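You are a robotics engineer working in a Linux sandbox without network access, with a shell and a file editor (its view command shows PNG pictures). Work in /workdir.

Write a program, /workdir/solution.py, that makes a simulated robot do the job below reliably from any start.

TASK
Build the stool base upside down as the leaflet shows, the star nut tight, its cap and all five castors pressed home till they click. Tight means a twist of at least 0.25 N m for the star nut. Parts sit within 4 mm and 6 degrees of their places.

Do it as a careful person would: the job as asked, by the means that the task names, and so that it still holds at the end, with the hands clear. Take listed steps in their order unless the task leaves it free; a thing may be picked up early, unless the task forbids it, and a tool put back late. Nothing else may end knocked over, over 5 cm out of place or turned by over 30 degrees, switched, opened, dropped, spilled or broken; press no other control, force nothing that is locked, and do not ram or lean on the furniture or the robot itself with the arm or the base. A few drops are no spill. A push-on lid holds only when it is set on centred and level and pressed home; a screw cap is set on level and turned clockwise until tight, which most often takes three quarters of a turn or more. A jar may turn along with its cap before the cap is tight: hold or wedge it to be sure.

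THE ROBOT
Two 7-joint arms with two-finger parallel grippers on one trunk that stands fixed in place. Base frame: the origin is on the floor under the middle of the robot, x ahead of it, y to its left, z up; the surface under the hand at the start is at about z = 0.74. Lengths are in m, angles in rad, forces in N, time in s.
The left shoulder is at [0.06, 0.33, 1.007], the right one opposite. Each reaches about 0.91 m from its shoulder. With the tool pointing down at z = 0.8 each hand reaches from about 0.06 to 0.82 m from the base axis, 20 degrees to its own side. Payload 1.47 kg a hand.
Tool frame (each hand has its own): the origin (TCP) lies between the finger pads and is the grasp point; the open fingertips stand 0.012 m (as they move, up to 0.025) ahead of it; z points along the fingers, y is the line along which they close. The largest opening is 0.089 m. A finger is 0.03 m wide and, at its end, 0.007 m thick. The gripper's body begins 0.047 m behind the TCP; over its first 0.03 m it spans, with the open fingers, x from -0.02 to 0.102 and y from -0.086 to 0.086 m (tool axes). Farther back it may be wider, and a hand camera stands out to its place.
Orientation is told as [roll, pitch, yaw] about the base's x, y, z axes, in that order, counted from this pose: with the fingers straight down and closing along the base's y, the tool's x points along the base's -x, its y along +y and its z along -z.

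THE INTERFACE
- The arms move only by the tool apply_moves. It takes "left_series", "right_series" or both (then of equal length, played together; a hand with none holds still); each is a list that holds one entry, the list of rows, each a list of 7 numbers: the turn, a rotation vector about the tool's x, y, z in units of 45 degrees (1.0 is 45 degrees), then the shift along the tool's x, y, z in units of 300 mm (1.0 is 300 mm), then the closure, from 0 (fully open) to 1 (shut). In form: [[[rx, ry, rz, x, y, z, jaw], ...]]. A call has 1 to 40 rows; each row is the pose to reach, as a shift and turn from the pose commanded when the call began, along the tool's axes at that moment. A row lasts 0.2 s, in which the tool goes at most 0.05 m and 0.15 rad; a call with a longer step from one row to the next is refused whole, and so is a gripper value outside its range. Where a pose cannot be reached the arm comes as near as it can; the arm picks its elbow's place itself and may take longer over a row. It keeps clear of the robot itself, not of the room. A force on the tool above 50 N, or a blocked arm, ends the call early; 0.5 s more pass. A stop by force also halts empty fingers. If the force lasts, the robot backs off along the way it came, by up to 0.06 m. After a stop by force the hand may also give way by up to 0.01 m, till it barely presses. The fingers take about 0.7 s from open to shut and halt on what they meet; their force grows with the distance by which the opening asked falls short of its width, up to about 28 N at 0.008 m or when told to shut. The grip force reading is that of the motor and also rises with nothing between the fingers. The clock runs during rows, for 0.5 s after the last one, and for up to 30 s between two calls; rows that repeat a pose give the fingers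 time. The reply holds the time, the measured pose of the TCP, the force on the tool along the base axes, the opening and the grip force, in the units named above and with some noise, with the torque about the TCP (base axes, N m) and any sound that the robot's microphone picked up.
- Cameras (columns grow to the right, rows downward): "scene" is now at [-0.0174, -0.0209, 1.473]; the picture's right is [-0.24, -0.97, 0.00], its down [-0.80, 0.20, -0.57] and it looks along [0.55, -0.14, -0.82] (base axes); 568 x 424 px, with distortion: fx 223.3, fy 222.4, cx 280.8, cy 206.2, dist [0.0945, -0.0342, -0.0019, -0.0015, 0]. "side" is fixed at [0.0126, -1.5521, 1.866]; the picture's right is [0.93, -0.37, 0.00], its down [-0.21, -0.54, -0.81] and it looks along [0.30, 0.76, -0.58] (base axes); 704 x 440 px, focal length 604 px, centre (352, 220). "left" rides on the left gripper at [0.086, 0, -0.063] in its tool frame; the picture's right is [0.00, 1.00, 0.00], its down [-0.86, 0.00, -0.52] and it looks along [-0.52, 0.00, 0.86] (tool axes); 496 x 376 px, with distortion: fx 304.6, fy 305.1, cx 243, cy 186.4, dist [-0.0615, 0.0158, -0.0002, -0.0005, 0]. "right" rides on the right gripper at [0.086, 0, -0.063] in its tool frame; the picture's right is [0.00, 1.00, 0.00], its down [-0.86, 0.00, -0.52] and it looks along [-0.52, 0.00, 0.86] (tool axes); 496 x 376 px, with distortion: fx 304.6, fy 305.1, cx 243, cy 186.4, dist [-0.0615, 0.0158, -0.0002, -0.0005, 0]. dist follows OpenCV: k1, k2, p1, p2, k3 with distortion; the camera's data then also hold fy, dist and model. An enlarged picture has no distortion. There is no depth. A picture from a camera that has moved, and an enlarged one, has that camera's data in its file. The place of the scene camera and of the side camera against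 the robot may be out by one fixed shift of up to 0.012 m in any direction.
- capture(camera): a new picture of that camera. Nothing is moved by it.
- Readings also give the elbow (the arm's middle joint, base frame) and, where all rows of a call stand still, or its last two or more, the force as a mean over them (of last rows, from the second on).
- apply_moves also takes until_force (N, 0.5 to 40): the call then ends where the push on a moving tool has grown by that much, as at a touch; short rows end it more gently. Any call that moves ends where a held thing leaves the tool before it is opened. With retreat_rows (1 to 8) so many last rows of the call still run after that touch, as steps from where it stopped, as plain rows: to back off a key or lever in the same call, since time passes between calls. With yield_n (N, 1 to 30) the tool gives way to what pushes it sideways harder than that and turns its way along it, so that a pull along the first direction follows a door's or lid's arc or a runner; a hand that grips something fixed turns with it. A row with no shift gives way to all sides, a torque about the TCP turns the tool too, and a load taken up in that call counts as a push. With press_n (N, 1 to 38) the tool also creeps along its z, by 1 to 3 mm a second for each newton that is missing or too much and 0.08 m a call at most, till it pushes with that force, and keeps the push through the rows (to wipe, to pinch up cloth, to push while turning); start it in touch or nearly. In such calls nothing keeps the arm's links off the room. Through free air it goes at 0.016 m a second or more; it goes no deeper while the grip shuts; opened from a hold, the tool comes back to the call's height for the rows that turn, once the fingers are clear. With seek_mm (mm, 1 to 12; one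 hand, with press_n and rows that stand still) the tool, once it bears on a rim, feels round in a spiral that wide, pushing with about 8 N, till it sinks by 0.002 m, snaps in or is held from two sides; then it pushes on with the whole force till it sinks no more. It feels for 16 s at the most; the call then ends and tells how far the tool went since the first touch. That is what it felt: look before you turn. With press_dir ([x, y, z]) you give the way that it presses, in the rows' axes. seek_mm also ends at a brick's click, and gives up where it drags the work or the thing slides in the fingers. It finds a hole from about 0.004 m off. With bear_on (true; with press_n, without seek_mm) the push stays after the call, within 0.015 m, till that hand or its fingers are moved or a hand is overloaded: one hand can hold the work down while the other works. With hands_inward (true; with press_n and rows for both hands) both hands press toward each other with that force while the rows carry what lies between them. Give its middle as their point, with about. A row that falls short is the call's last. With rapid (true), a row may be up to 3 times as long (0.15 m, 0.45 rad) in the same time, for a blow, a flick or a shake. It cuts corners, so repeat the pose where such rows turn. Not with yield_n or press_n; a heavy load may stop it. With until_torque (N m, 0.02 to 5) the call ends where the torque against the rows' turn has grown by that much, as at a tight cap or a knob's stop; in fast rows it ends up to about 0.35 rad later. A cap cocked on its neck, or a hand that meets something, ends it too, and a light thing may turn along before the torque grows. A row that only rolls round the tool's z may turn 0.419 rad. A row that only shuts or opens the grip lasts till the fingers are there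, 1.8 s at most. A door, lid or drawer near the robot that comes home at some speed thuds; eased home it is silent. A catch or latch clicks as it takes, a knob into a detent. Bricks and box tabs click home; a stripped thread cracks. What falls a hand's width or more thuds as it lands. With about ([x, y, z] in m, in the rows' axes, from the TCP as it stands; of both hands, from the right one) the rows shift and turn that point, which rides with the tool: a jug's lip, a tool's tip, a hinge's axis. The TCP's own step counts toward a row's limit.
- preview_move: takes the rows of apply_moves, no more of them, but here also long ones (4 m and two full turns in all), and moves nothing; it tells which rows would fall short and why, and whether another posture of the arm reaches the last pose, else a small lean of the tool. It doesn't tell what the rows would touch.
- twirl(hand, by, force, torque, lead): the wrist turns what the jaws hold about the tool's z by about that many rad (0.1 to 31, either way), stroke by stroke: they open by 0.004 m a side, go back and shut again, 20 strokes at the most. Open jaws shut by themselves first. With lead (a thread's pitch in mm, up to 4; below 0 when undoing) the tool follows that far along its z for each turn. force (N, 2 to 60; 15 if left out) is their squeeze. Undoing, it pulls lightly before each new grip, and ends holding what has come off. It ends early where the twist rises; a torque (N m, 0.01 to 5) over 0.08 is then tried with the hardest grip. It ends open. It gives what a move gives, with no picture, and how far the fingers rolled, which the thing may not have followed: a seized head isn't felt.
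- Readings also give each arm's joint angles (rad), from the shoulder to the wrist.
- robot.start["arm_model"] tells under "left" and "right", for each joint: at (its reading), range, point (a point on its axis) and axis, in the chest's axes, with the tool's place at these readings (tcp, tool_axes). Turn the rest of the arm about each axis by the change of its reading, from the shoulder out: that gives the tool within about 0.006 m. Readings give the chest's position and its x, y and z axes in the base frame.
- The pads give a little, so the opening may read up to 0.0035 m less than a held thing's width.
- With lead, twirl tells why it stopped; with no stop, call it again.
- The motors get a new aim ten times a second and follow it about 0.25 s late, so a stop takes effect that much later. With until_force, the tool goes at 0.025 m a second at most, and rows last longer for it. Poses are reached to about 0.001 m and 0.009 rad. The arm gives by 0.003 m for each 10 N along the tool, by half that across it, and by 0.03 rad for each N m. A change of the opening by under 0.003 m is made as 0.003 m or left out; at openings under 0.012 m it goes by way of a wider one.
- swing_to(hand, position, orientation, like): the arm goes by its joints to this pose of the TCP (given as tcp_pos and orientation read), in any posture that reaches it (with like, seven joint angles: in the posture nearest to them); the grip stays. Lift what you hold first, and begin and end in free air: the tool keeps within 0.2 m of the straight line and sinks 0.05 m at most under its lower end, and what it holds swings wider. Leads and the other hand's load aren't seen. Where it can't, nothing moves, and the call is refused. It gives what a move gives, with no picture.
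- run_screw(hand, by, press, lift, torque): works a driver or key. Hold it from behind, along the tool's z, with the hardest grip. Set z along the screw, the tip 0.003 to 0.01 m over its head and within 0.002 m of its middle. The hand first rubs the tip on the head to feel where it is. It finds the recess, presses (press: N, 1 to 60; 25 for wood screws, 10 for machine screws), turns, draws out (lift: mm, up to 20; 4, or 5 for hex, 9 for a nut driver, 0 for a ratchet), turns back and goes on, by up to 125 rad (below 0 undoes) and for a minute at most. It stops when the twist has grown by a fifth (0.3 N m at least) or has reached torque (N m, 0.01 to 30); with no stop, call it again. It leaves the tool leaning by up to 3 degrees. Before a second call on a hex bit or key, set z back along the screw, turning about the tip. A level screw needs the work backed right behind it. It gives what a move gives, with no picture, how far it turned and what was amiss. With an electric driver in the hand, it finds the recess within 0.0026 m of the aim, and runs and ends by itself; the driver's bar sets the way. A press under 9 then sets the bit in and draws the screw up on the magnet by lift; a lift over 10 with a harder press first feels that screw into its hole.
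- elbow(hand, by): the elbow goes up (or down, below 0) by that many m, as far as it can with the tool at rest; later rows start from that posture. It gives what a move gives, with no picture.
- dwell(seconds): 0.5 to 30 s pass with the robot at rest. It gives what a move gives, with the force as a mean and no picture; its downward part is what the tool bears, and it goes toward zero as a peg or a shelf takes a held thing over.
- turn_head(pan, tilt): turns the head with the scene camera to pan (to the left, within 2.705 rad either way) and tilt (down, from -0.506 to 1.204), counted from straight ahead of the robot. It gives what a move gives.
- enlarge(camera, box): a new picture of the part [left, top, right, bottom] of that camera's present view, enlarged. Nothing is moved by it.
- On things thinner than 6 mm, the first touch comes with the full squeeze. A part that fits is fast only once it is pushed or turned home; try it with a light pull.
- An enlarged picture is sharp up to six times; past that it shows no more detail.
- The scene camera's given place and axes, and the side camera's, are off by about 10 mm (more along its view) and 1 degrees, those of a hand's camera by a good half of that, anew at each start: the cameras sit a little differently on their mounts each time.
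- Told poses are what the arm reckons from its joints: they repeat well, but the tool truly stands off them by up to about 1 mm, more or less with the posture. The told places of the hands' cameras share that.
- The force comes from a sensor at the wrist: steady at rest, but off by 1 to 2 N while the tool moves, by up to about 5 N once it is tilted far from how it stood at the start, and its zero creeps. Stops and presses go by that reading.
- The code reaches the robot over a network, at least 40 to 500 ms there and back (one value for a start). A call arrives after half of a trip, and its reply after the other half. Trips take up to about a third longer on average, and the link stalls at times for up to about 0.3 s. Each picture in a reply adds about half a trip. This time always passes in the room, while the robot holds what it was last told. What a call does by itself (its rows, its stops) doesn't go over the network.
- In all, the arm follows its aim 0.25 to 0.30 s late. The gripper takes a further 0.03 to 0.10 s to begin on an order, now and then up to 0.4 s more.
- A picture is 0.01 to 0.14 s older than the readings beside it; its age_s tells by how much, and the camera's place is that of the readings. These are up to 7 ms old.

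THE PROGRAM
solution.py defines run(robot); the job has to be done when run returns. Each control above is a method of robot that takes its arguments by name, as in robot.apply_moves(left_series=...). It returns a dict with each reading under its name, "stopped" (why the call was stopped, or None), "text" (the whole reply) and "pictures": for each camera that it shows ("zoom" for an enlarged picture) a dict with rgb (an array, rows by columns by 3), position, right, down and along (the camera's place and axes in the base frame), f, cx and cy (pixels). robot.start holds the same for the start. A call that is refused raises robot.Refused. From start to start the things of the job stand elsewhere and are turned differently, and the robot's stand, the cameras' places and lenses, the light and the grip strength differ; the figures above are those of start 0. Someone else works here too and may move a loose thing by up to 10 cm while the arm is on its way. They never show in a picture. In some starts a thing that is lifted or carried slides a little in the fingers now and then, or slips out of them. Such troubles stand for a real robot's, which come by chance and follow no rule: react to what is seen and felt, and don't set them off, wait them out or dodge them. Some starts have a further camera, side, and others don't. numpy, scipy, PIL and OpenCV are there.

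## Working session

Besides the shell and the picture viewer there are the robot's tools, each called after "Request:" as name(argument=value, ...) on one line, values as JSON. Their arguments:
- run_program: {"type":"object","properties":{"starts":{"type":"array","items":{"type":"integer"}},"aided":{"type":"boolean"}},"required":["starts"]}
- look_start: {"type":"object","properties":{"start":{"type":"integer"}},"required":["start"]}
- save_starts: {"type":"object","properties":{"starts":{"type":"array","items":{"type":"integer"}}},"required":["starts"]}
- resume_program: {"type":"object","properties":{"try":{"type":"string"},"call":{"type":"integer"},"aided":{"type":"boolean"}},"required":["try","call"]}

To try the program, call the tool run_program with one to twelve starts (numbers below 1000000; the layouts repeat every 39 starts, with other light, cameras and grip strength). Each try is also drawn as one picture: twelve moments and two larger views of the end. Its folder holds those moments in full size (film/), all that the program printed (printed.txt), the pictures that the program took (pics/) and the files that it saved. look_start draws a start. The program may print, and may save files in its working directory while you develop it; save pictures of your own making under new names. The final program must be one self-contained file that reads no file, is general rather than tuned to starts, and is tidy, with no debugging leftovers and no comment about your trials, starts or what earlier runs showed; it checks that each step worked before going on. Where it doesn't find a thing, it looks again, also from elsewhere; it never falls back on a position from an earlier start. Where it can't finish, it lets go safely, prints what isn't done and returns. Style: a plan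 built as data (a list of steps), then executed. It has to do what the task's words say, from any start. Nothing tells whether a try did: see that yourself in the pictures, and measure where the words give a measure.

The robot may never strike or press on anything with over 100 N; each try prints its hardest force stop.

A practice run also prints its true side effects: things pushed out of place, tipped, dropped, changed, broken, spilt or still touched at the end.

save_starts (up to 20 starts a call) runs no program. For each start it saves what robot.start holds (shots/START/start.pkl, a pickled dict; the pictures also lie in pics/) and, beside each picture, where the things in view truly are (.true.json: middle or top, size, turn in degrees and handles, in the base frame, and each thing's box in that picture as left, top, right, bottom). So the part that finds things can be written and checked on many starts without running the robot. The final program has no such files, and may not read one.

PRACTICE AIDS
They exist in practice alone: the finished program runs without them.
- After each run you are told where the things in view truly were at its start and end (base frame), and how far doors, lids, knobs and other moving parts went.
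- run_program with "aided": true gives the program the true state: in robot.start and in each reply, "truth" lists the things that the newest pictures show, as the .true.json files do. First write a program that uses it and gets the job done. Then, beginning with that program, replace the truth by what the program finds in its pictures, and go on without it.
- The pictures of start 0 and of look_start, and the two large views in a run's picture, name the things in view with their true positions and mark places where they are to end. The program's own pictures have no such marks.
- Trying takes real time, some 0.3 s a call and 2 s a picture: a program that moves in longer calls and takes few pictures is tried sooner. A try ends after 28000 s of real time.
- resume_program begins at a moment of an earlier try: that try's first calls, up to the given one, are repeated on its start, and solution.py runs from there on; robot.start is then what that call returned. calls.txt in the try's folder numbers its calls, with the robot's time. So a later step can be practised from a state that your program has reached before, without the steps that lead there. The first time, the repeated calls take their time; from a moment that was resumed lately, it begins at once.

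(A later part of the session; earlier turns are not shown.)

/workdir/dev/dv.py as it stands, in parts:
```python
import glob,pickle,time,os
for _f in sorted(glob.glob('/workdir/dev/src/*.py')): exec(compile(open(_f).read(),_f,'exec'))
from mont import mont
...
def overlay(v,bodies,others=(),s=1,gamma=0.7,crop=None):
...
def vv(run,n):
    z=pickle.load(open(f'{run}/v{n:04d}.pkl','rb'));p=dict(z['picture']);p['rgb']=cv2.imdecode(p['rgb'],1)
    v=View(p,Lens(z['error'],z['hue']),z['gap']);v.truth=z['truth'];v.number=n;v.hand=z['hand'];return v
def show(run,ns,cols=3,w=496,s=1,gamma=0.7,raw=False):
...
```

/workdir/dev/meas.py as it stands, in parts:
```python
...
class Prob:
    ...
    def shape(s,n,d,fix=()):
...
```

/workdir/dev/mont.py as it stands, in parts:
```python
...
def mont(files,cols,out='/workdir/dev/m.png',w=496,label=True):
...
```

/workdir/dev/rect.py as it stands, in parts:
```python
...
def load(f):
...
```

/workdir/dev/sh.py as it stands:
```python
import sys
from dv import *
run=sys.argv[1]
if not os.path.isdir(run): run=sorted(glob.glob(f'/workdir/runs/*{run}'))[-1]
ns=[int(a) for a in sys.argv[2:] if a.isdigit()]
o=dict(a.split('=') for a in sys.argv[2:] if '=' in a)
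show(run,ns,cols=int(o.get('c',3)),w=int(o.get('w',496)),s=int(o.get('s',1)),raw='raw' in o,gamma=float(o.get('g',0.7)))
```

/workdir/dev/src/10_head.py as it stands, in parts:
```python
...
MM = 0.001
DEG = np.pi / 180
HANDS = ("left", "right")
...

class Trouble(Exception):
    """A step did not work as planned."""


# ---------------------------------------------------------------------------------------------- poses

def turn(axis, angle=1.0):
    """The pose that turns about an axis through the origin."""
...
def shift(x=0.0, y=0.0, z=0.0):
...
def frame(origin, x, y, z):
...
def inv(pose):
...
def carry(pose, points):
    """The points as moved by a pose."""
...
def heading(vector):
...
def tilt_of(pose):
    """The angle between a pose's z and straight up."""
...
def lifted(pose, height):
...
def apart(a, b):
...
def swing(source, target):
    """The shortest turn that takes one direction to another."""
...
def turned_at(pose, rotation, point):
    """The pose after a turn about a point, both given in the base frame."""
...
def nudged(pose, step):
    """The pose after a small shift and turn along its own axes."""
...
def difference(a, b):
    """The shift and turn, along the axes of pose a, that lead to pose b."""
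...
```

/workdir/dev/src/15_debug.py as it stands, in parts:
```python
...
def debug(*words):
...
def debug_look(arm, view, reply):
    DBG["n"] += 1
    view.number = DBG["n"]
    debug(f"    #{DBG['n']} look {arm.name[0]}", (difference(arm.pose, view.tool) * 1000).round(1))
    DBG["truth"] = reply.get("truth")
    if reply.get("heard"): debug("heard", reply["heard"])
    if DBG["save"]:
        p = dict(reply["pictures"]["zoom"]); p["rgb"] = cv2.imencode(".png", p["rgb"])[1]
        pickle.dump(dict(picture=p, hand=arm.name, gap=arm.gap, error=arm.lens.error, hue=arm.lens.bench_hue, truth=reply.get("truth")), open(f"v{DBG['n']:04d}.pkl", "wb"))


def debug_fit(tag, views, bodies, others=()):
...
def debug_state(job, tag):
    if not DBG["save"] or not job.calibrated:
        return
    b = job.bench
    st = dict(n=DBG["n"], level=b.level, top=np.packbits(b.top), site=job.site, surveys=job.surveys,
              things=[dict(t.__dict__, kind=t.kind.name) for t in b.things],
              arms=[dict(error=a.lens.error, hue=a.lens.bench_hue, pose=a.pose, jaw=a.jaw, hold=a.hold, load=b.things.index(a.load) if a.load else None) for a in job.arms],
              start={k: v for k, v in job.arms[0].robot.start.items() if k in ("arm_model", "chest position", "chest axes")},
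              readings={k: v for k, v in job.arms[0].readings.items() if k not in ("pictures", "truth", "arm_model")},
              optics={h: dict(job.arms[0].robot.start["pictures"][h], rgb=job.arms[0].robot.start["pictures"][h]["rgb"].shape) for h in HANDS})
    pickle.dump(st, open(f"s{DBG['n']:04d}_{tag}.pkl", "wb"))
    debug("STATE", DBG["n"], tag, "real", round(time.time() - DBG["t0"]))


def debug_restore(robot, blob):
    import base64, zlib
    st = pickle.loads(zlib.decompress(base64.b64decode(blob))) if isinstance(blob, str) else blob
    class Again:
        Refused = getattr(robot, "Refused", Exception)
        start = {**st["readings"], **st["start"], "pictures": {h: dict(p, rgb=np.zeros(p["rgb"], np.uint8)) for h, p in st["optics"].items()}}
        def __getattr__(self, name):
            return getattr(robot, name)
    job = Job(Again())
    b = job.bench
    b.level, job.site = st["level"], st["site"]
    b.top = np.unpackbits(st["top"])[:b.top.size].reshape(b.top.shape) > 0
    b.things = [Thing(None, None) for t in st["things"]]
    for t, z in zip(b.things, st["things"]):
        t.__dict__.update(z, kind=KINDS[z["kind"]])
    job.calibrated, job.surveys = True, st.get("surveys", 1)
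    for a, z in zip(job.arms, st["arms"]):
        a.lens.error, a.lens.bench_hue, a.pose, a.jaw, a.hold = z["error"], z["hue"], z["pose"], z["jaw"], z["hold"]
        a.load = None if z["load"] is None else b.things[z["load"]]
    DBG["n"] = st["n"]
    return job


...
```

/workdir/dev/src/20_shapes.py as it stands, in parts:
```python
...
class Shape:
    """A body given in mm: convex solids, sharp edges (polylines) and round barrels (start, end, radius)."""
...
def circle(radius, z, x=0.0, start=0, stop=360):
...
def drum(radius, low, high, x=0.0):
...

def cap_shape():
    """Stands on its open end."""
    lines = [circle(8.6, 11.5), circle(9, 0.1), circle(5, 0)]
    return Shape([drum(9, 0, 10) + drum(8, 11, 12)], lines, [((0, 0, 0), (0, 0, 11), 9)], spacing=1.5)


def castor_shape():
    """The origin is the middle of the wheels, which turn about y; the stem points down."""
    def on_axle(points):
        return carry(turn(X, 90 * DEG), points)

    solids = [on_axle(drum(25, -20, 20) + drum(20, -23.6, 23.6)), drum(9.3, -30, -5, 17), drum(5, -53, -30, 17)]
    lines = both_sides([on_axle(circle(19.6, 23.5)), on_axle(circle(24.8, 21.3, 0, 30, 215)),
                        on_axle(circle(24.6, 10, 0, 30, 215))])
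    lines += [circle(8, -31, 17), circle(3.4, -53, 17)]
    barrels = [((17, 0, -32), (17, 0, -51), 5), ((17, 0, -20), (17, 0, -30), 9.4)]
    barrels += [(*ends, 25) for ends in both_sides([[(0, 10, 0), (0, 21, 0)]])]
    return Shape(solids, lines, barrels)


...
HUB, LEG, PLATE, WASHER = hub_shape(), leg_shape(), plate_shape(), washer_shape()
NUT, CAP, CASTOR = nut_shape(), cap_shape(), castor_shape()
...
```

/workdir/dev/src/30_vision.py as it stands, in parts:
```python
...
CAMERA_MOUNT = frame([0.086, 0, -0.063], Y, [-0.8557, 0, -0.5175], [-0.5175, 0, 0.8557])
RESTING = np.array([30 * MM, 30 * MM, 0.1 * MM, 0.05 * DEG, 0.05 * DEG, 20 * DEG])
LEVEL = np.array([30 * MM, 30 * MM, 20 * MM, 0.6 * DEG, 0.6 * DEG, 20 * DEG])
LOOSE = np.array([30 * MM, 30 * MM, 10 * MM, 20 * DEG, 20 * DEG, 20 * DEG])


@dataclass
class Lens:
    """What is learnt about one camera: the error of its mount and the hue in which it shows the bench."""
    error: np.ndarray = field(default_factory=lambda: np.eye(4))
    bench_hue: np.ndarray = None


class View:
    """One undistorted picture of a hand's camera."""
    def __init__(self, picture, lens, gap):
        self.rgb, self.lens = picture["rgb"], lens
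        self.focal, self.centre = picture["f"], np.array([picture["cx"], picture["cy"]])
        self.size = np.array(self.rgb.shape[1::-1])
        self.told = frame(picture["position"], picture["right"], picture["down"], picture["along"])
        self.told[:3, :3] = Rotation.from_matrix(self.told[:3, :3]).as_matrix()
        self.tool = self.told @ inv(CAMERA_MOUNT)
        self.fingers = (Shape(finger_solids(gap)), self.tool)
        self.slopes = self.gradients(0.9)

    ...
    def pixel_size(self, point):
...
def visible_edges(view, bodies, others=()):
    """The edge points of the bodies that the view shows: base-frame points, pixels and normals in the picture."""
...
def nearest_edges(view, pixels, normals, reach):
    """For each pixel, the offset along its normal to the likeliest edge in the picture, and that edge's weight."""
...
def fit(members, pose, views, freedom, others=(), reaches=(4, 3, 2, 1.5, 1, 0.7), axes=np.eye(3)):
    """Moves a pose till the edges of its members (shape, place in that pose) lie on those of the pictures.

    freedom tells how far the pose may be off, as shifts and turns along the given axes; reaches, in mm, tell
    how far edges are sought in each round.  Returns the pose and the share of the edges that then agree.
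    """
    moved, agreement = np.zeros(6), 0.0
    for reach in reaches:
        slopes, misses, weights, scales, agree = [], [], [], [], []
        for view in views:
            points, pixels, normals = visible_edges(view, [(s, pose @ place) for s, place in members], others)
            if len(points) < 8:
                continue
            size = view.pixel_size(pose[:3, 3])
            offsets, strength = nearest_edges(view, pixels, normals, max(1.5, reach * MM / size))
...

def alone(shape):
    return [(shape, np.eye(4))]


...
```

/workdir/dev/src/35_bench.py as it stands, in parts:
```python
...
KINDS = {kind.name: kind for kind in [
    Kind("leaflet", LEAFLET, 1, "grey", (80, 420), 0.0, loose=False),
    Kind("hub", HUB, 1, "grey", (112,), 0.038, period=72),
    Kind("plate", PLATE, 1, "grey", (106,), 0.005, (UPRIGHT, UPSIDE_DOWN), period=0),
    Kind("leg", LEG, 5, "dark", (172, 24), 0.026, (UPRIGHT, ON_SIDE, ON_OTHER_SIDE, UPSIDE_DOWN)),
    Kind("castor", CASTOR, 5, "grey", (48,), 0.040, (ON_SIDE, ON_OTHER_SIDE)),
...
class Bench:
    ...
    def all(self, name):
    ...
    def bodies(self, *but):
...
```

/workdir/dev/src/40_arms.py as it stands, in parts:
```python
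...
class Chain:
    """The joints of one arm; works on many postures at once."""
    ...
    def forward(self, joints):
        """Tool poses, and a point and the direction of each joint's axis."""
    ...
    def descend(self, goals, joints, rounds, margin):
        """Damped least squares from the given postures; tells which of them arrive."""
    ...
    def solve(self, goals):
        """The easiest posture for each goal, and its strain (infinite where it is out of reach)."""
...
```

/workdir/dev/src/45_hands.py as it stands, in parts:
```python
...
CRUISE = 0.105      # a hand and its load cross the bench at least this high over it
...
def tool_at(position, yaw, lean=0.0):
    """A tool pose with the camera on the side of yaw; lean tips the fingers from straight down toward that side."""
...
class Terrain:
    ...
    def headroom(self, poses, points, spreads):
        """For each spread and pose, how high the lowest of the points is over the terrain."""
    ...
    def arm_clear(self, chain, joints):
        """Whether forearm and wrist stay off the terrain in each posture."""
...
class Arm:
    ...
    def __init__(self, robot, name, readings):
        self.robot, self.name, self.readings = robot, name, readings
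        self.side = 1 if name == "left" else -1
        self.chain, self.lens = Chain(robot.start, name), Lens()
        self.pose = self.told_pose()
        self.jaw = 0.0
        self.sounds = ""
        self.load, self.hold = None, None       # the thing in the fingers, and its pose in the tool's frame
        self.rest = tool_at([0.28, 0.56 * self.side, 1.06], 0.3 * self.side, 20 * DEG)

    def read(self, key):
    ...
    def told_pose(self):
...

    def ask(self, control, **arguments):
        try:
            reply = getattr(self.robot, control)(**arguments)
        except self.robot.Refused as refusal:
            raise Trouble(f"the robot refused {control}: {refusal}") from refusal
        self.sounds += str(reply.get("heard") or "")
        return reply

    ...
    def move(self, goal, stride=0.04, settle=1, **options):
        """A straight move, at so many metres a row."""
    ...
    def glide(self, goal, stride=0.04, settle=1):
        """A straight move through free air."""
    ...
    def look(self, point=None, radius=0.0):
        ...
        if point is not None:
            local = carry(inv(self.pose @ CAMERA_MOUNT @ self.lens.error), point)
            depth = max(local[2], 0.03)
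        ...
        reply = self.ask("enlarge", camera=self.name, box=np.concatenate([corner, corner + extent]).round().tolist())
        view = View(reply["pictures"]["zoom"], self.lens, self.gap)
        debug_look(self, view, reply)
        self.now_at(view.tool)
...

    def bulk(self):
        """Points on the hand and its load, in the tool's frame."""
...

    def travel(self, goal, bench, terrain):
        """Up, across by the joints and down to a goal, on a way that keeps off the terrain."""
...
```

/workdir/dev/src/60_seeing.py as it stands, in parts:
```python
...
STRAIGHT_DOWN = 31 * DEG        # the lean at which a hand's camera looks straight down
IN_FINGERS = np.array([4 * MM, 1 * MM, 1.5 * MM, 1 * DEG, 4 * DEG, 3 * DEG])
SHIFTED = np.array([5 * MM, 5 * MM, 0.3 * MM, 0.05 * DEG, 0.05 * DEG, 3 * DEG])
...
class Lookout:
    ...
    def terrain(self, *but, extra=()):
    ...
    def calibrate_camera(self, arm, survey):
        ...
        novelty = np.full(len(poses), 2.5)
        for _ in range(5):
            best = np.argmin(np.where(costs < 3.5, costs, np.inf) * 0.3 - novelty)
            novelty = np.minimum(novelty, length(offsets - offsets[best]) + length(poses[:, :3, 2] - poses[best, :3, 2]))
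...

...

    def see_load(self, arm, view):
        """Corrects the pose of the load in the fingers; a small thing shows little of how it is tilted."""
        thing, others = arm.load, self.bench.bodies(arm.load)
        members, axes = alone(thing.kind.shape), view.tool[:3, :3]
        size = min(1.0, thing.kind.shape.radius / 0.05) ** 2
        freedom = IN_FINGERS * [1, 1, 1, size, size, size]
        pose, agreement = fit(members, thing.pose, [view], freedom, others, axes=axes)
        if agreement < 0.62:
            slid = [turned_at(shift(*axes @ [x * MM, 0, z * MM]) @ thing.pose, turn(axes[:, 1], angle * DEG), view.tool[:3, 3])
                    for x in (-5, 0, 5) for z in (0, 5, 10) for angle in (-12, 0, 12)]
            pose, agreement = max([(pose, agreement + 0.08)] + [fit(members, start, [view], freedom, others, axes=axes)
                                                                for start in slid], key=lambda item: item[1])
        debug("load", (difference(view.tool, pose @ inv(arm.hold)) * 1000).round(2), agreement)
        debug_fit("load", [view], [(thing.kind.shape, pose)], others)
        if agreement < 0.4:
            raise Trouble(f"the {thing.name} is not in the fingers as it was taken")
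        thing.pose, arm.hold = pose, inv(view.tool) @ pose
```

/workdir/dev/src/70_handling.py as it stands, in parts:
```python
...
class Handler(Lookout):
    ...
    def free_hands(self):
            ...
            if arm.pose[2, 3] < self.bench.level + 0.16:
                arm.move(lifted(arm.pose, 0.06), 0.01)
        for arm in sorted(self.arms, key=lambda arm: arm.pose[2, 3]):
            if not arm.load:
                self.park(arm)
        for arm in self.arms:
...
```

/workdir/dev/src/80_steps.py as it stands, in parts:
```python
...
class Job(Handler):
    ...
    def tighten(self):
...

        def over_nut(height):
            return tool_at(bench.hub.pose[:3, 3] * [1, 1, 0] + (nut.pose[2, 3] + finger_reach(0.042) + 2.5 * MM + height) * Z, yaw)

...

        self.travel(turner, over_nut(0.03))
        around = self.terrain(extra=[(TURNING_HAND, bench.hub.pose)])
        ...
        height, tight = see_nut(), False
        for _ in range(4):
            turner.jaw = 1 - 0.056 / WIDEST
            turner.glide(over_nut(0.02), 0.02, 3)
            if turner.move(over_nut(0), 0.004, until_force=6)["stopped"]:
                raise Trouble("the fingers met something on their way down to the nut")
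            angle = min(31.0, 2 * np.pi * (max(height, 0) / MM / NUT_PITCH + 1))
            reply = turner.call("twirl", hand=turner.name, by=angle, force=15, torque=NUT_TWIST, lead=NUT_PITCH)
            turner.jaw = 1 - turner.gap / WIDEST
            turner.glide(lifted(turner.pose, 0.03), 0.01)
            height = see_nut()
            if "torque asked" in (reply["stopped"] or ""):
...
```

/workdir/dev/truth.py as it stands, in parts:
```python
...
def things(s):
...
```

```bash
cd /workdir/dev; cp -r src src_old2; python3 - <<'E'
import pickle,glob,numpy as np
f=sorted(glob.glob('/workdir/runs/007_start0/s_*.pkl'))[0]
z=pickle.load(open(f,'rb'));print([k for k in z]);print(z.get('text','')[:600])
from dv import *
st=pickle.load(open('/workdir/shots/0/start.pkl','rb'))
for h in HANDS:
    c=Chain(st,h);print(c.low,c.high,c.axes[6]@c.tool[:3,2])
import truth
for s in range(39):
    t=truth.things(s)
    if s==0: print(t[0] if isinstance(t,list) else list(t.items())[:2])
E
cat truth.py; python3 lg.py 014_start1 39 400 | grep -v "^found\|^#.*until_force" | head -90
```

```text
['stopped', 'text', '0.95 times; it has an f, cx and cy of its own', 'truth', 'pictures', 'pose']
0.95 times; it has an f, cx and cy of its own
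[-3.05433 -2.02458 -3.05433 -0.05236 -3.05433 -1.65806 -3.05433] [3.05433 2.05949 3.05433 3.15905 3.05433 3.10669 3.05433] -0.9999999999988478
[-3.05433 -2.02458 -3.05433 -0.05236 -3.05433 -1.65806 -3.05433] [3.05433 2.05949 3.05433 3.15905 3.05433 3.10669 3.05433] 0.9999999999989994
{'name': 'base hub', 'centre': [0.399, -0.028, 0.778], 'size': [0.117, 0.119, 0.076], 'yaw': -22.0, 'tilt': 0, 'foot_top_z': [0.74, 0.816], 'box': [275, 202, 313, 234]}
import json,glob,pickle
import numpy as np
def things(s):
    out=[]
    for f in glob.glob(f'/workdir/shots/{s}/pics/*.true.json'):
        for t in json.load(open(f))['things']:
            if not any(o['name']==t['name'] and o['centre']==t['centre'] for o in out): out.append(t)
    return out
calibration left [-3.5 -1.1 6.1 -1.2 -2.3 10.2] [ 0.4559 -0.0973 0.7393] [0.2 0.2 0.3 0.2 0.2 0.4] [0.72 0.78 0.79 0.78 0.8 0.75]
STATE 39 set_the_hub_wher real 90
site 0.46 -0.06 16 2.5 stay 3.041
STATE 39 set_the_hub_wher real 91
examine leg [0.4679 0.0821 0.7584] 0 0.5679
 leaning [0.4672 0.0819 0.7592] 4 0.588 0.001811
aside leg [0.4679 0.0821 0.7584] -> [ 0.404 -0.664 0.7584] 0
pick leg right cost 0.8823 lean 0.002712 0.001252 roll 0 open 0.04394 [-0.015 0. 0.0397]
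hover [-1.41 0.35 0.36 0.02 -0.12 2.84] 0.7901
load [-0.39 -0.16 -0.55 -5.18 -3.44 -6.91] 0.7126
load [ 0.03 -0.13 -0.11 -2.38 -0.44 2.12] 0.7606
STATE 61 set_the_hub_wher real 195
pick hub right cost 0.02274 lean 0 0 roll 0 open 0.024 [0. 0. 0.0704]
hover [ 1.44 1.26 -0.09 -0.03 -0.2 -1.27] 0.8439
load [-0.48 -0.53 -0.34 -4.42 -3.15 0.07] 0.8626
load [-0.02 0.02 0.04 1.05 0. -0.42] 0.8371
examine hub [ 0.4607 -0.0596 0.7774] 0 0.8041
 leaning [ 0.4606 -0.0596 0.7773] 0 0.8231 0.0005694
STATE 84 drop_the_five_le real 260
plan leg [ 0.6178 -0.0959 0.7583] 0.1326
examine leg [ 0.6177 -0.0953 0.7584] 0 0.7614
 leaning [ 0.6177 -0.0953 0.759 ] 0 0.7836 0.0009565
plan leg [ 0.6177 -0.0953 0.7584] 0.1326
pick leg right cost 0.1326 lean 0.0004389 0.00891 roll 0 open 0.04394 [-0.015 0. 0.0397]
hover [ 1.2 1.17 0.01 0.01 0. 28.69] 0.1215
TROUBLE drop the five legs into the hub the leg is no longer where it was
resurvey [-0.7 -0.4 0.1 0. 0. 4. ] 0.5609 [-0.7 -0.4 0.1 -0. 0. 4. ] 0.561
STATE 110 drop_the_five_le real 349
plan leg [ 0.6453 -0.014 0.7584] 0.1328
examine leg [ 0.6455 -0.0131 0.7584] 0 0.6407
 leaning [ 0.6455 -0.0132 0.7588] 0 0.6517 0.0009511
plan leg [ 0.6455 -0.0131 0.7584] 0.1327
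pick leg right cost 0.1327 lean 0.0004664 0.01038 roll 0 open 0.04394 [-0.015 0. 0.0397]
hover [-0.21 -0.32 0.41 0.03 -0.1 1.2 ] 0.7913
load [ 0.3 -0.25 -0.85 -4.57 2.13 -0.52] 0.7528
load [-0.04 0.04 0.16 0.47 0.91 0.03] 0.7556
core [ 1.17 0.19 -0.22 0.02 -0.05 -2.44] 0.8292
line up [-0.6 0.26 11.07] [0.07 0.03 0.26]
load [-0.01 -0.05 -0.04 -1.18 -0.36 0.75] 0.7521
core [-0.08 0.13 0.11 -0.01 -0.03 -0.97] 0.8653
line up [ 1.06 -0.1 6.75] [ 0.17 0.09 -0.24]
load [ 0.02 -0.08 -0.08 0.01 -0.1 1.01] 0.7541
core [ 0.1 -0.24 0.11 0. -0.02 0.04] 0.8628
line up [-0.24 -0.21 -0.38] [ 0.16 0.07 -0.28]
short 0.001163
seat leg [0.58 0.4 1.3 ] 0.1435 0.7856
leg [ 0.3 -0.04 0.16 0.01 -0.09 -3.31] 0.7417
STATE 134 leg_done real 411
STATE 134 drop_the_five_le real 411
plan leg [0.3674 0.1224 0.7584] None
plan leg [0.2833 0.2275 0.7584] 0.1327
TROUBLE drop the five legs into the hub the robot refused swing_to: it found no way there; nothing moved
resurvey [-0.6 0.6 0.1 -0.2 0.2 3.6] 0.5199 [-0.6 0.6 0.1 -0.2 0.3 3.6] 0.52
STATE 157 drop_the_five_le real 460
plan leg [0.3687 0.1195 0.7584] 0.132
examine leg [0.3669 0.1188 0.7585] 0 0.4324
 leaning [0.3677 0.1186 0.7602] 0 0.5871 0.001958
TROUBLE drop the five legs into the hub the leg is not where it was seen
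resurvey [-1.3 -1.5 0. 0.1 -0.1 -2.5] 0.501 [-1.4 -1.5 0. 0.1 -0.1 -2.5] 0.509
STATE 181 drop_the_five_le real 544
plan leg [0.3684 0.12 0.7584] 0.1319
examine leg [0.3667 0.1188 0.7585] 0 0.4353
 leaning [0.3675 0.1186 0.7602] 0 0.5911 0.002084
TROUBLE drop the five legs into the hub the leg is not where it was seen
resurvey [ 0.9 0.6 0. 0.1 -0.1 1.7] 0.5357 [ 0.9 0.6 0. 0.1 -0.1 1.7] 0.5373
STATE 205 drop_the_five_le real 627
plan leg [0.3673 0.1223 0.7584] None
plan leg [0.2836 0.2274 0.7584] 0.1327
examine leg [0.286 0.2281 0.7585] 0 0.6591
 leaning [0.286 0.228 0.7591] 1 0.7001 0.001145
plan leg [0.3673 0.1223 0.7584] None
plan leg [0.286 0.2281 0.7585] 0.1332
pick leg right cost 0.1332 lean 0.006739 0.01082 roll 0 open 0.04394 [-0.015 0. 0.0397]
hover [-0.43 -0.38 0.42 0.02 -0.13 0.99] 0.785
load [-0.5 -0.23 -1.39 3.59 -5.42 10.86] 0.7961
#222 t=502.4 r apply [0.362 -0.0245 0.8283] F [0.7 -0.9 -0.2] M [0.13 0.1 -0.01] gap 0 17.9 stopped in row 3 (right hand): the held thing left the tool; the commanded pose is now the measured one
TROUBLE drop the five legs into the hub the leg slipped out of the fingers
STATE 222 end real 686
```

```bash
cd /workdir/dev; python3 - <<'E'
import truth,collections
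c=collections.defaultdict(collections.Counter)
for s in range(39):
    for t in truth.things(s):
        n=t['name'].rstrip(' 0123456789')
        c[n][(round(t['tilt']/10)*10,round(t['foot_top_z'][0],2))]+=1
for n,v in c.items(): print(n,dict(v))
E
python3 sh.py 014_start1 $(grep -B8 "^examine leg \[0.3669" ../runs/014_start1/log.txt | grep look | sed 's/ *#\([0-9]*\).*/\1/') c=2 w=700 s=2
```

```text
base hub {(0, 0.74): 39}
base leg {(0, 0.74): 195}
clamp plate {(0, 0.74): 39}
hub washer {(0, 0.76): 39}
star nut {(0, 0.74): 35, (20, 0.73): 2, (0, 0.75): 1, (30, 0.73): 1}
thread cap {(0, 0.74): 34, (180, 0.74): 2, (40, 0.74): 1, (0, 0.75): 2}
grey castor {(90, 0.74): 189, (30, 0.73): 1, (0, 0.74): 2, (10, 0.74): 3}
peg board {(0, 0.74): 4}
castor block {(0, 0.74): 34}
```

View /workdir/dev/m.png

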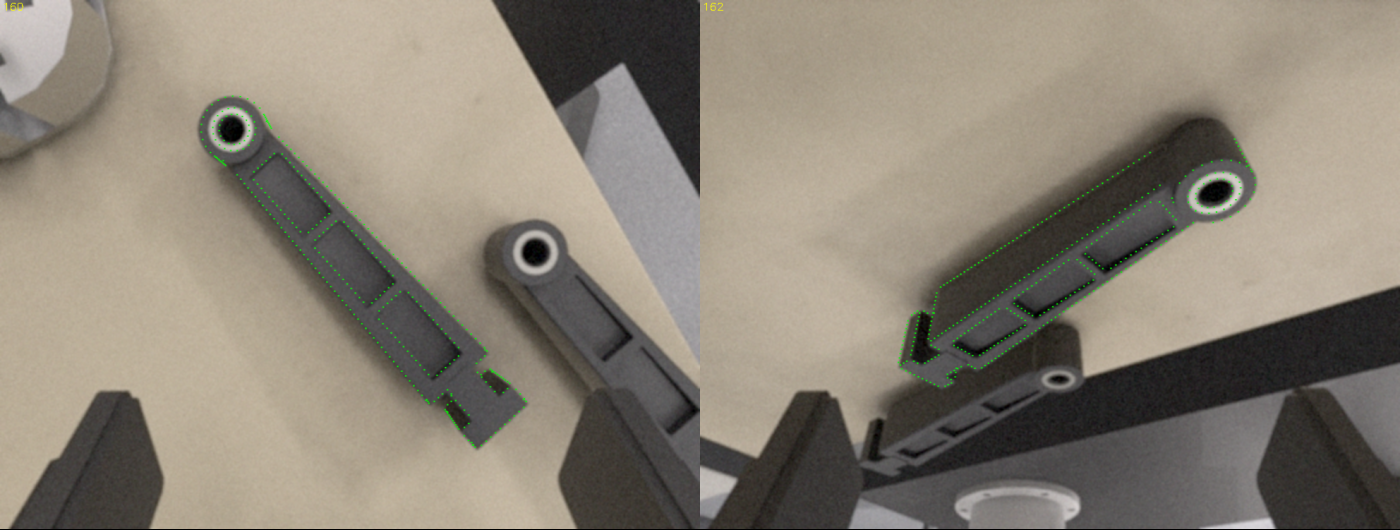

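```bash
cd /workdir/dev; cat > ed.py <<'E'
import glob
def sub(old,new,count=1):
    hits=[f for f in sorted(glob.glob('/workdir/dev/src/*.py')) if old in open(f).read()]
    assert len(hits)==1,(len(hits),old[:80])
    s=open(hits[0]).read()
    assert count==0 or s.count(old)==count,(s.count(old),old[:80])
    open(hits[0],'w').write(s.replace(old,new))
def between(start,end,new):
    hits=[f for f in sorted(glob.glob('/workdir/dev/src/*.py')) if start in open(f).read()]
    assert len(hits)==1,(len(hits),start)
    s=open(hits[0]).read();a=s.index(start);b=s.index(end,a+1) if end else len(s)
    open(hits[0],'w').write(s[:a]+new+s[b:])
E
cat > e1.py <<'E'
from ed import *
sub('''    """What is learnt about one camera: the error of its mount and the hue in which it shows the bench."""
    error: np.ndarray = field(default_factory=lambda: np.eye(4))
    bench_hue: np.ndarray = None
''','''    """What is learnt about one camera."""
    offsets: list = field(default_factory=list)                     # from CAMERA_MOUNT to where it is told to sit
    error: np.ndarray = field(default_factory=lambda: np.eye(4))    # from there to where it truly sits
    bench_hue: np.ndarray = None

    @property
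    def mount(self):
        return nudged(CAMERA_MOUNT, np.mean(self.offsets, 0))


def camera_pose(picture):
    pose = frame(picture["position"], picture["right"], picture["down"], picture["along"])
    pose[:3, :3] = Rotation.from_matrix(pose[:3, :3]).as_matrix()
    return pose
''')
sub('''        self.told = frame(picture["position"], picture["right"], picture["down"], picture["along"])
        self.told[:3, :3] = Rotation.from_matrix(self.told[:3, :3]).as_matrix()
        self.tool = self.told @ inv(CAMERA_MOUNT)
''','''        self.told = camera_pose(picture)
        self.tool = self.told @ inv(lens.mount)
''')
sub('''LOOSE = np.array([30 * MM, 30 * MM, 10 * MM, 20 * DEG, 20 * DEG, 20 * DEG])
''','''LOOSE = np.array([30 * MM, 30 * MM, 10 * MM, 20 * DEG, 20 * DEG, 20 * DEG])
SIZE_DOUBT = 0.15 * MM      # how far a model's outline may be off, so that its size tells little of its distance
AIM_DOUBT = 0.6 * MM        # how far the pictures from different postures may be off against each other
''')
sub("RESTING = np.array([30 * MM, 30 * MM, 0.1 * MM,","RESTING = np.array([30 * MM, 30 * MM, 0.4 * MM,")
between('    moved, agreement = np.zeros(6), 0.0','def alone(shape)','''    bulk = max(members, key=lambda member: member[0].radius)
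    spread = np.concatenate([freedom, [SIZE_DOUBT / bulk[0].radius], np.full(2 * len(views), AIM_DOUBT)])
    moved, agreement = np.zeros(len(spread)), 0.0
    for reach in reaches:
        parts = []
        for k, view in enumerate(views):
            points, pixels, normals = visible_edges(view, [(s, pose @ place) for s, place in members], others)
            if len(points) < 8:
                continue
            size, aim = view.pixel_size(pose[:3, 3]), slice(7 + 2 * k, 9 + 2 * k)
            offsets, strength = nearest_edges(view, pixels + moved[aim] / size, normals, max(1.5, reach * MM / size))
            local = carry(inv(view.pose), points)
            slope = np.column_stack([normals, -(normals * local[:, :2]).sum(1) / local[:, 2]])
            slope = slope * size * view.focal / local[:, 2:] @ view.pose[:3, :3].T
            slopes = np.zeros((len(points), len(spread)))
            slopes[:, :6] = np.hstack([slope @ axes, np.cross(points - pose[:3, 3], slope) @ axes])
            slopes[:, 6] = (slope * (points - carry(pose @ bulk[1], bulk[0].middle))).sum(1)
            slopes[:, aim] = normals * (len(views) > 1)
            parts.append((slopes, offsets * size, strength, *np.outer([size, min(1, 60 / len(points))], np.ones(len(points)))))
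        if not parts:
            return pose, 0.0
        slopes, misses, strength, sizes, shares = (np.concatenate(part) for part in zip(*parts))
        noise, scales = 0.15 * MM + 0.4 * sizes, np.maximum(0.3 * reach * MM, 0.5 * sizes)
        step = np.zeros(len(spread))
        for widen in (4, 2, 1, 1, 1):
            trust = strength * shares / noise ** 2 / (1 + ((misses - slopes @ step) / (widen * scales)) ** 2)
            step = np.linalg.solve(slopes.T * trust @ slopes + np.diag(spread ** -2.0),
                                   slopes.T @ (trust * misses) - moved / spread ** 2)
        moved += step
        moved[6:] = 0, *np.clip(moved[7:], -2.5 * AIM_DOUBT, 2.5 * AIM_DOUBT)
        pose = shift(*axes @ step[:3]) @ turned_at(pose, turn(axes @ step[3:6]), pose[:3, 3])
        agreement = np.mean(np.sqrt(strength) * np.exp(-0.5 * ((misses - slopes @ step) / (1.4 * noise)) ** 2))
    return pose, agreement


''')
# mount
sub('''        self.pose = self.told_pose()
        self.jaw = 0.0
''','''        self.pose = self.told_pose()
        self.note_mount(robot.start["pictures"][name])
        self.jaw = 0.0
''')
sub('''    def ask(self, control, **arguments):''','''    def note_mount(self, picture):
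        self.lens.offsets.append(difference(self.told_pose() @ CAMERA_MOUNT, camera_pose(picture)))

    def ask(self, control, **arguments):''')
sub('''            local = carry(inv(self.pose @ CAMERA_MOUNT @ self.lens.error), point)''','''            local = carry(inv(self.pose @ self.lens.mount @ self.lens.error), point)''')
sub('''        view = View(reply["pictures"]["zoom"], self.lens, self.gap)
''','''        self.note_mount(reply["pictures"]["zoom"])
        view = View(reply["pictures"]["zoom"], self.lens, self.gap)
''')
sub('''error=arm.lens.error, hue=arm.lens.bench_hue, truth''','''error=arm.lens.error, offset=np.mean(arm.lens.offsets, 0), hue=arm.lens.bench_hue, truth''')
sub('''arms=[dict(error=a.lens.error, hue=a.lens.bench_hue,''','''arms=[dict(error=a.lens.error, offset=np.mean(a.lens.offsets, 0), hue=a.lens.bench_hue,''')
sub('''        a.load = None if z["load"] is None''','''        a.lens.offsets = [z.get("offset", np.zeros(6))] * 20
        a.load = None if z["load"] is None''')
E
python3 e1.py; sed -i "s/Lens(z\['error'\],z\['hue'\])/Lens([z.get('offset',np.zeros(6))],z['error'],z['hue'])/" dv.py
cat > t_fit.py <<'E'
from dv import *
np.set_printoptions(precision=2,suppress=True,linewidth=200)
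def fb(run,n,tag):
    z=pickle.load(open(f'{run}/f{n:04d}_{tag}.pkl','rb'));return [(KINDS[a].shape,p) for a,p in z['bodies']],[(KINDS[a].shape,p) for a,p in z['others']]
if __name__=='__main__':
    run='/workdir/runs/014_start1';vs=[vv(run,160),vv(run,162)];b,o=fb(run,160,'exam')
    p,a=fit(alone(LEG),b[0][1],vs,RESTING,o);print(difference(b[0][1],p)*1000,a)
    p,a=fit(alone(LEG),b[0][1],vs,LOOSE,o);print(difference(b[0][1],p)*1000,a)
    run='/workdir/runs/014_start12';v=vv(run,459);b,o=fb(run,459,'load');ax=v.tool[:3,:3]
    start=shift(*ax@np.array([3.9,.15,-3.83])*MM)@b[0][1]
    for fr in ([4,1,1.5],[1,1,1],[2,1,2],[.01,.01,.01]):
        f=np.concatenate([np.array(fr)*MM,[1e-3]*3]);p,a=fit(alone(CAP),start,[v],f,o,axes=ax);print(fr,(p[:3,3]-start[:3,3])@ax*1000,a)
E
python3 t_fit.py
```

```text
[ 0.16  0.2   0.53  0.03 -0.13  4.5 ] 0.61598807314124
[ 0.29  0.64  1.29  6.42 -3.94  5.33] 0.6233588683003807
[4, 1, 1.5] [-2.25 -0.09  2.2 ] 0.6800556796519892
[1, 1, 1] [-0.91 -0.04  0.89] 0.6651814045726888
[2, 1, 2] [-2.25 -0.09  2.2 ] 0.679831505733323
[0.01, 0.01, 0.01] [-0. -0.  0.] 0.6610282419713269
```

```bash
cd /workdir/dev; cat > t_cap.py <<'E'
from t_fit import *
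import re
data=[]
for run in ['/workdir/runs/014_start12','/workdir/runs/013_start8']:
    for f in sorted(glob.glob(run+'/f*_*.pkl')):
        z=pickle.load(open(f,'rb'))
        if z['bodies'][0][0]=='cap' and re.search('exam|hover',f) and tilt_of(z['bodies'][0][1])<0.02 and z['bodies'][0][1][2,3]<0.745: data.append((vv(run,z['view']),z['bodies'][0][1],f[-16:]))
run='/workdir/runs/014_start12';v=vv(run,459);b,o=fb(run,459,'load');ax=v.tool[:3,:3]
start=shift(*ax@np.array([3.9,.15,-3.83])*MM)@b[0][1]
print(len(data))
for r,z,r0 in [(8.6,11.5,9),(8.4,11.4,9),(8.3,11.3,9),(8.2,11.2,9),(8.3,11.3,8.85),(8.1,11.1,9)]:
    S=Shape([drum(9,0,9.5)+drum(7.2,11,12)],[circle(r,z),circle(r0,0.1),circle(5,0)],[((0,0,0),(0,0,10),9)],spacing=1.5)
    out=[]
    for v_,p_,_ in data:
        p,a=fit(alone(S),p_,[v_],np.array([.01,.01,.02,1e-4,1e-4,1e-4]));out.append(((p[2,3]-0.74)*1000,a))
    p,a=fit(alone(S),start,[v],np.array([.02,.02,.02,1e-4,1e-4,1e-4]),axes=ax)
    print(r,z,r0,np.array(out).T[0],np.array(out).T[1].mean().round(3),'| fingers',(p[:3,3]-start[:3,3])@ax*1000,round(a,3))
mont([overlay(v_,[],s=2) for v_,_,_ in data[:3]]+[overlay(v,[],s=2)],4,w=400)
E
python3 t_cap.py
```

```text
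6
8.6 11.5 9 [ 5.28 -2.72 -1.74  5.22 -3.15 -1.29] 0.785 | fingers [-4.44 -0.17  4.36] 0.684
8.4 11.4 9 [ 8.4  -1.71 -1.02  8.15 -2.08 -0.33] 0.765 | fingers [-3.47 -0.09  3.22] 0.691
8.3 11.3 9 [ 9.86 -1.16 -0.56  9.46 -1.58  0.17] 0.744 | fingers [-2.84 -0.1   2.49] 0.692
8.2 11.2 9 [11.33 -0.68  0.02 10.6  -1.   -0.05] 0.714 | fingers [-2.26 -0.08  1.8 ] 0.696
8.3 11.3 8.85 [10.65 -0.81  0.08 10.36 -1.21  0.55] 0.771 | fingers [-2.22 -0.08  1.96] 0.69
8.1 11.1 9 [12.78 -0.44  0.57 11.92 -0.32  0.32] 0.683 | fingers [-1.67 -0.06  1.11] 0.687
```

```bash
cd /workdir/dev; python3 - <<'E'
s=open('t_cap.py').read()
a=s.index('for r,z,r0');b=s.index('    out=[]')
s=s[:a]+'''for r,z,r0 in [(2,12,9),(2.5,12,9),(3,12,9),(3.5,12,9),(3,12,8.8),(2.5,12,8.8)]:
    ring=circle(9-r,z-r)
    S=Shape([drum(9,0,z-r)+drum(9-.3*r,0,z-.3*r)+drum(9-r,0,z)],[circle(r0,0.1),circle(5,0)],[((0,0,0),(0,0,z-r),9)]+[(a,b,r) for a,b in zip(ring[:-1],ring[1:])],spacing=1.5)
'''+s[b:]
s=s.replace("mont([overlay(v_,[],s=2) for v_,_,_ in data[:3]]+[overlay(v,[],s=2)],4,w=400)","mont([overlay(v_,[(S,fit(alone(S),p_,[v_],RESTING)[0])],s=3,crop=1.6) for v_,p_,_ in data[:3]]+[overlay(v,[(S,p)],s=3,crop=1.6)],4,w=400)")
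open('t_cap.py','w').write(s)
E
python3 t_cap.py
```

```text
6
2 12 9 [-0.01 -2.36 -2.07  0.02 -2.75 -1.78] 0.737 | fingers [-3.61 -0.14  3.39] 0.683
2.5 12 9 [ 0.68 -2.16 -1.25  0.51 -2.49 -1.08] 0.752 | fingers [-2.75 -0.1   2.38] 0.835
3 12 9 [ 1.18 -1.25 -0.28  1.48 -1.81 -0.51] 0.76 | fingers [-1.93 -0.04  1.41] 0.833
3.5 12 9 [ 2.   -0.47  0.58  2.95 -0.83  0.29] 0.784 | fingers [-1.17 -0.05  0.49] 0.861
3 12 8.8 [ 1.28 -0.43  0.6   0.19 -1.07  0.21] 0.772 | fingers [-1.08 -0.03  0.69] 0.831
2.5 12 8.8 [-0.29 -1.57 -0.35 -0.6  -1.36 -0.55] 0.757 | fingers [-1.93 -0.08  1.69] 0.781
```

View /workdir/dev/m.png

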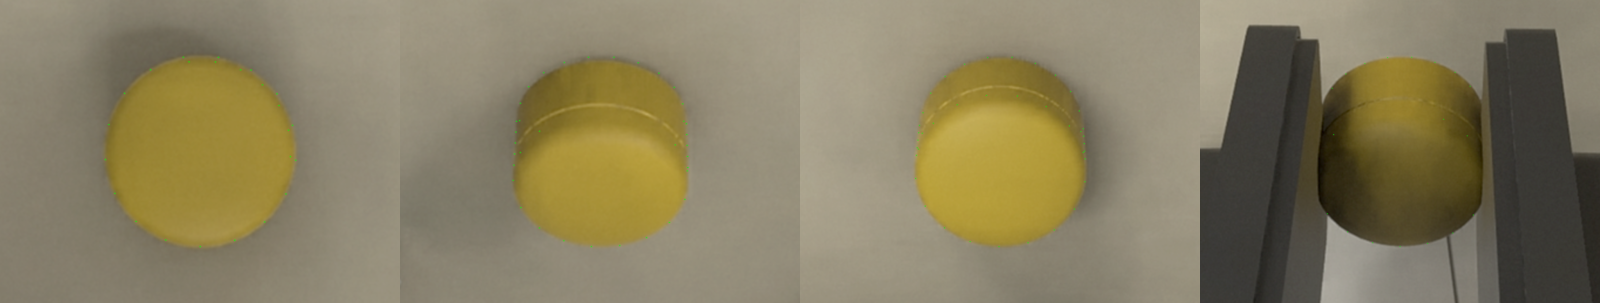

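```bash
cd /workdir/dev; cat > e2.py <<'E'
from ed import *
between('def cap_shape():','def castor_shape','''def cap_shape():
    """Stands on its open end; the other end has a rounded rim."""
    rim = circle(5.7, 8.7)
    barrels = [((0, 0, 0), (0, 0, 8.7), 9)] + [(a, b, 3.3) for a, b in zip(rim[:-1], rim[1:])]
    return Shape([drum(9, 0, 8.7) + drum(8, 0, 11) + drum(5.7, 0, 12)], [circle(8.9, 0.1), circle(5, 0)], barrels, 1.2)


''')
sub("SIZE_DOUBT = 0.15 * MM ","SIZE_DOUBT = 0.2 * MM  ")
sub("IN_FINGERS = np.array([4 * MM, 1 * MM, 1.5 * MM,","IN_FINGERS = np.array([1.2 * MM, 1.2 * MM, 1.2 * MM,")
between('    def see_load(self, arm, view):',None,'''    def see_load(self, arm, view):
        """Corrects the pose of the load in the fingers, where the picture shows it clearly otherwise."""
        thing, others = arm.load, self.bench.bodies(arm.load)
        members, axes = alone(thing.kind.shape), view.tool[:3, :3]
        size = min(1.0, thing.kind.shape.radius / 0.05) ** 2        # a small thing shows little of its tilt
        freedom = IN_FINGERS * [1, 1, 1, size, size, size]
        kept = fit(members, thing.pose, [view], freedom / 1000, others, (0.7,))[1]
        fits = [(thing.pose, kept + 0.02), fit(members, thing.pose, [view], freedom, others, axes=axes)]
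        if max(agreement for _, agreement in fits) < 0.62:
            for x, z, angle in itertools.product((-5, 0, 5), (0, 5, 10), (-12, 0, 12)):
                slid = shift(*axes @ [x * MM, 0, z * MM]) @ turned_at(thing.pose, turn(axes[:, 1], angle * DEG), view.tool[:3, 3])
                pose, agreement = fit(members, slid, [view], freedom, others, axes=axes)
                fits.append((pose, agreement - 0.08))
        pose, agreement = max(fits, key=lambda item: item[1])
        debug("load", (difference(view.tool, pose @ inv(arm.hold)) * 1000).round(2), agreement, kept)
        debug_fit("load", [view], [(thing.kind.shape, pose)], others)
        if agreement < 0.38:
            raise Trouble(f"the {thing.name} is not in the fingers as it was taken")
        thing.pose, arm.hold = pose, inv(view.tool) @ pose


''')
# travel
sub('''class Trouble(Exception):
    """A step did not work as planned."""
''','''class Trouble(Exception):
    """A step did not work as planned."""


class Refusal(Trouble):
    """The robot refused a call, and nothing moved."""
''')
sub('raise Trouble(f"the robot refused','raise Refusal(f"the robot refused')
between('    def travel(self, goal, bench, terrain):',None,'''    def unwind(self):
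        """Rolls the wrist away from the end of its range."""
        angle = self.read("joint angles")[6]
        excess = angle - np.clip(angle, self.chain.low[6] + 0.6, self.chain.high[6] - 0.6)
        if excess:
            self.move(self.pose @ turn(Z, -excess * self.chain.axes[6] @ self.chain.tool[:3, 2]))

    def way_to(self, goal, posture, detour, height, terrain):
        """Stops (pose, posture) on a way that crosses at this height; none if it does not keep off the terrain."""
        points = self.bulk()
        first, last = (lifted(pose, max(0.0, height - carry(pose, points)[:, 2].min())) for pose in (self.pose, goal))
        ends, arrived = self.chain.descend(np.array([first, last]), np.array([self.read("joint angles"), posture]), 10, 0.0)
        postures = [ends[0], *(self.chain.solve([pose])[0][0] for pose in detour), ends[1]]
        way = np.vstack([np.linspace(a, b, 30) for a, b in zip(postures[:-1], postures[1:])])
        room = terrain.headroom(self.chain.forward(way)[0], points, (24,))[0]
        clear = room.min() > min(0.012, room[0] - 0.002, room[-1] - 0.002) and terrain.arm_clear(self.chain, way[2:-2]).all()
        return list(zip([first, *detour, last], postures)) if arrived.all() and clear else []

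    def travel(self, goal, bench, terrain):
        """Up, across by the joints and down to a goal."""
        postures, strain = self.chain.solve([goal])
        if np.isinf(strain[0]):
            raise Trouble(f"the {self.name} hand cannot reach its goal")
        detours = [[]] + [[tool_at([0.42, y * self.side, 1.08], yaw)] for y in (0.3, 0.1) for yaw in (0.0, 1.6, -1.6)]
        for detour, extra in itertools.product(detours, (0.0, 0.04, 0.09)):
            stops = self.way_to(goal, postures[0], detour, bench.level + CRUISE + extra, terrain)
            if not stops:
                continue
            if apart(stops[0][0], self.pose) > 2 * MM:
                self.glide(stops[0][0], 0.03, 0)
            try:
                for stop in stops[1:]:
                    self.swing(*stop)
            except Refusal:
                debug("refused", len(detour), extra, self.read("joint angles"), stop[1])
                continue
            if apart(goal, self.pose) > 3 * MM:
                self.glide(goal, 0.03)
            return
        raise Trouble(f"no free way for the {self.name} hand")


''')
sub('''                arm.move(lifted(arm.pose, 0.06), 0.01)
''','''                arm.move(lifted(arm.pose, 0.06), 0.01)
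            if not arm.load:
                arm.unwind()
''')
# tighten
sub('''        def over_nut(height):
''','''        def over_nut(height, yaw):
''')
sub("self.travel(turner, over_nut(0.03))","self.travel(turner, over_nut(0.03, yaw))")
sub('''            turner.glide(over_nut(0.02), 0.02, 3)
            if turner.move(over_nut(0), 0.004, until_force=6)["stopped"]:''','''            yaw = heading(turner.pose[:3, 0])
            turner.glide(over_nut(0.02, yaw), 0.02, 3)
            if turner.move(over_nut(0, yaw), 0.004, until_force=6)["stopped"]:''')
sub('''            turner.glide(lifted(turner.pose, 0.03), 0.01)
''','''            turner.move(lifted(turner.pose, 0.03), 0.01)
            turner.unwind()
''')
sub("        for _ in range(4):\n            turner.jaw","        for _ in range(5):\n            turner.jaw")
sub("by=angle, force=15","by=float(angle), force=15")
E
python3 e2.py; python3 - <<'E'
from dv import *
t=tool_at([0,0,0],0.7);print(heading(t[:3,0]))
E
```

```text
0.7000000000000001
```

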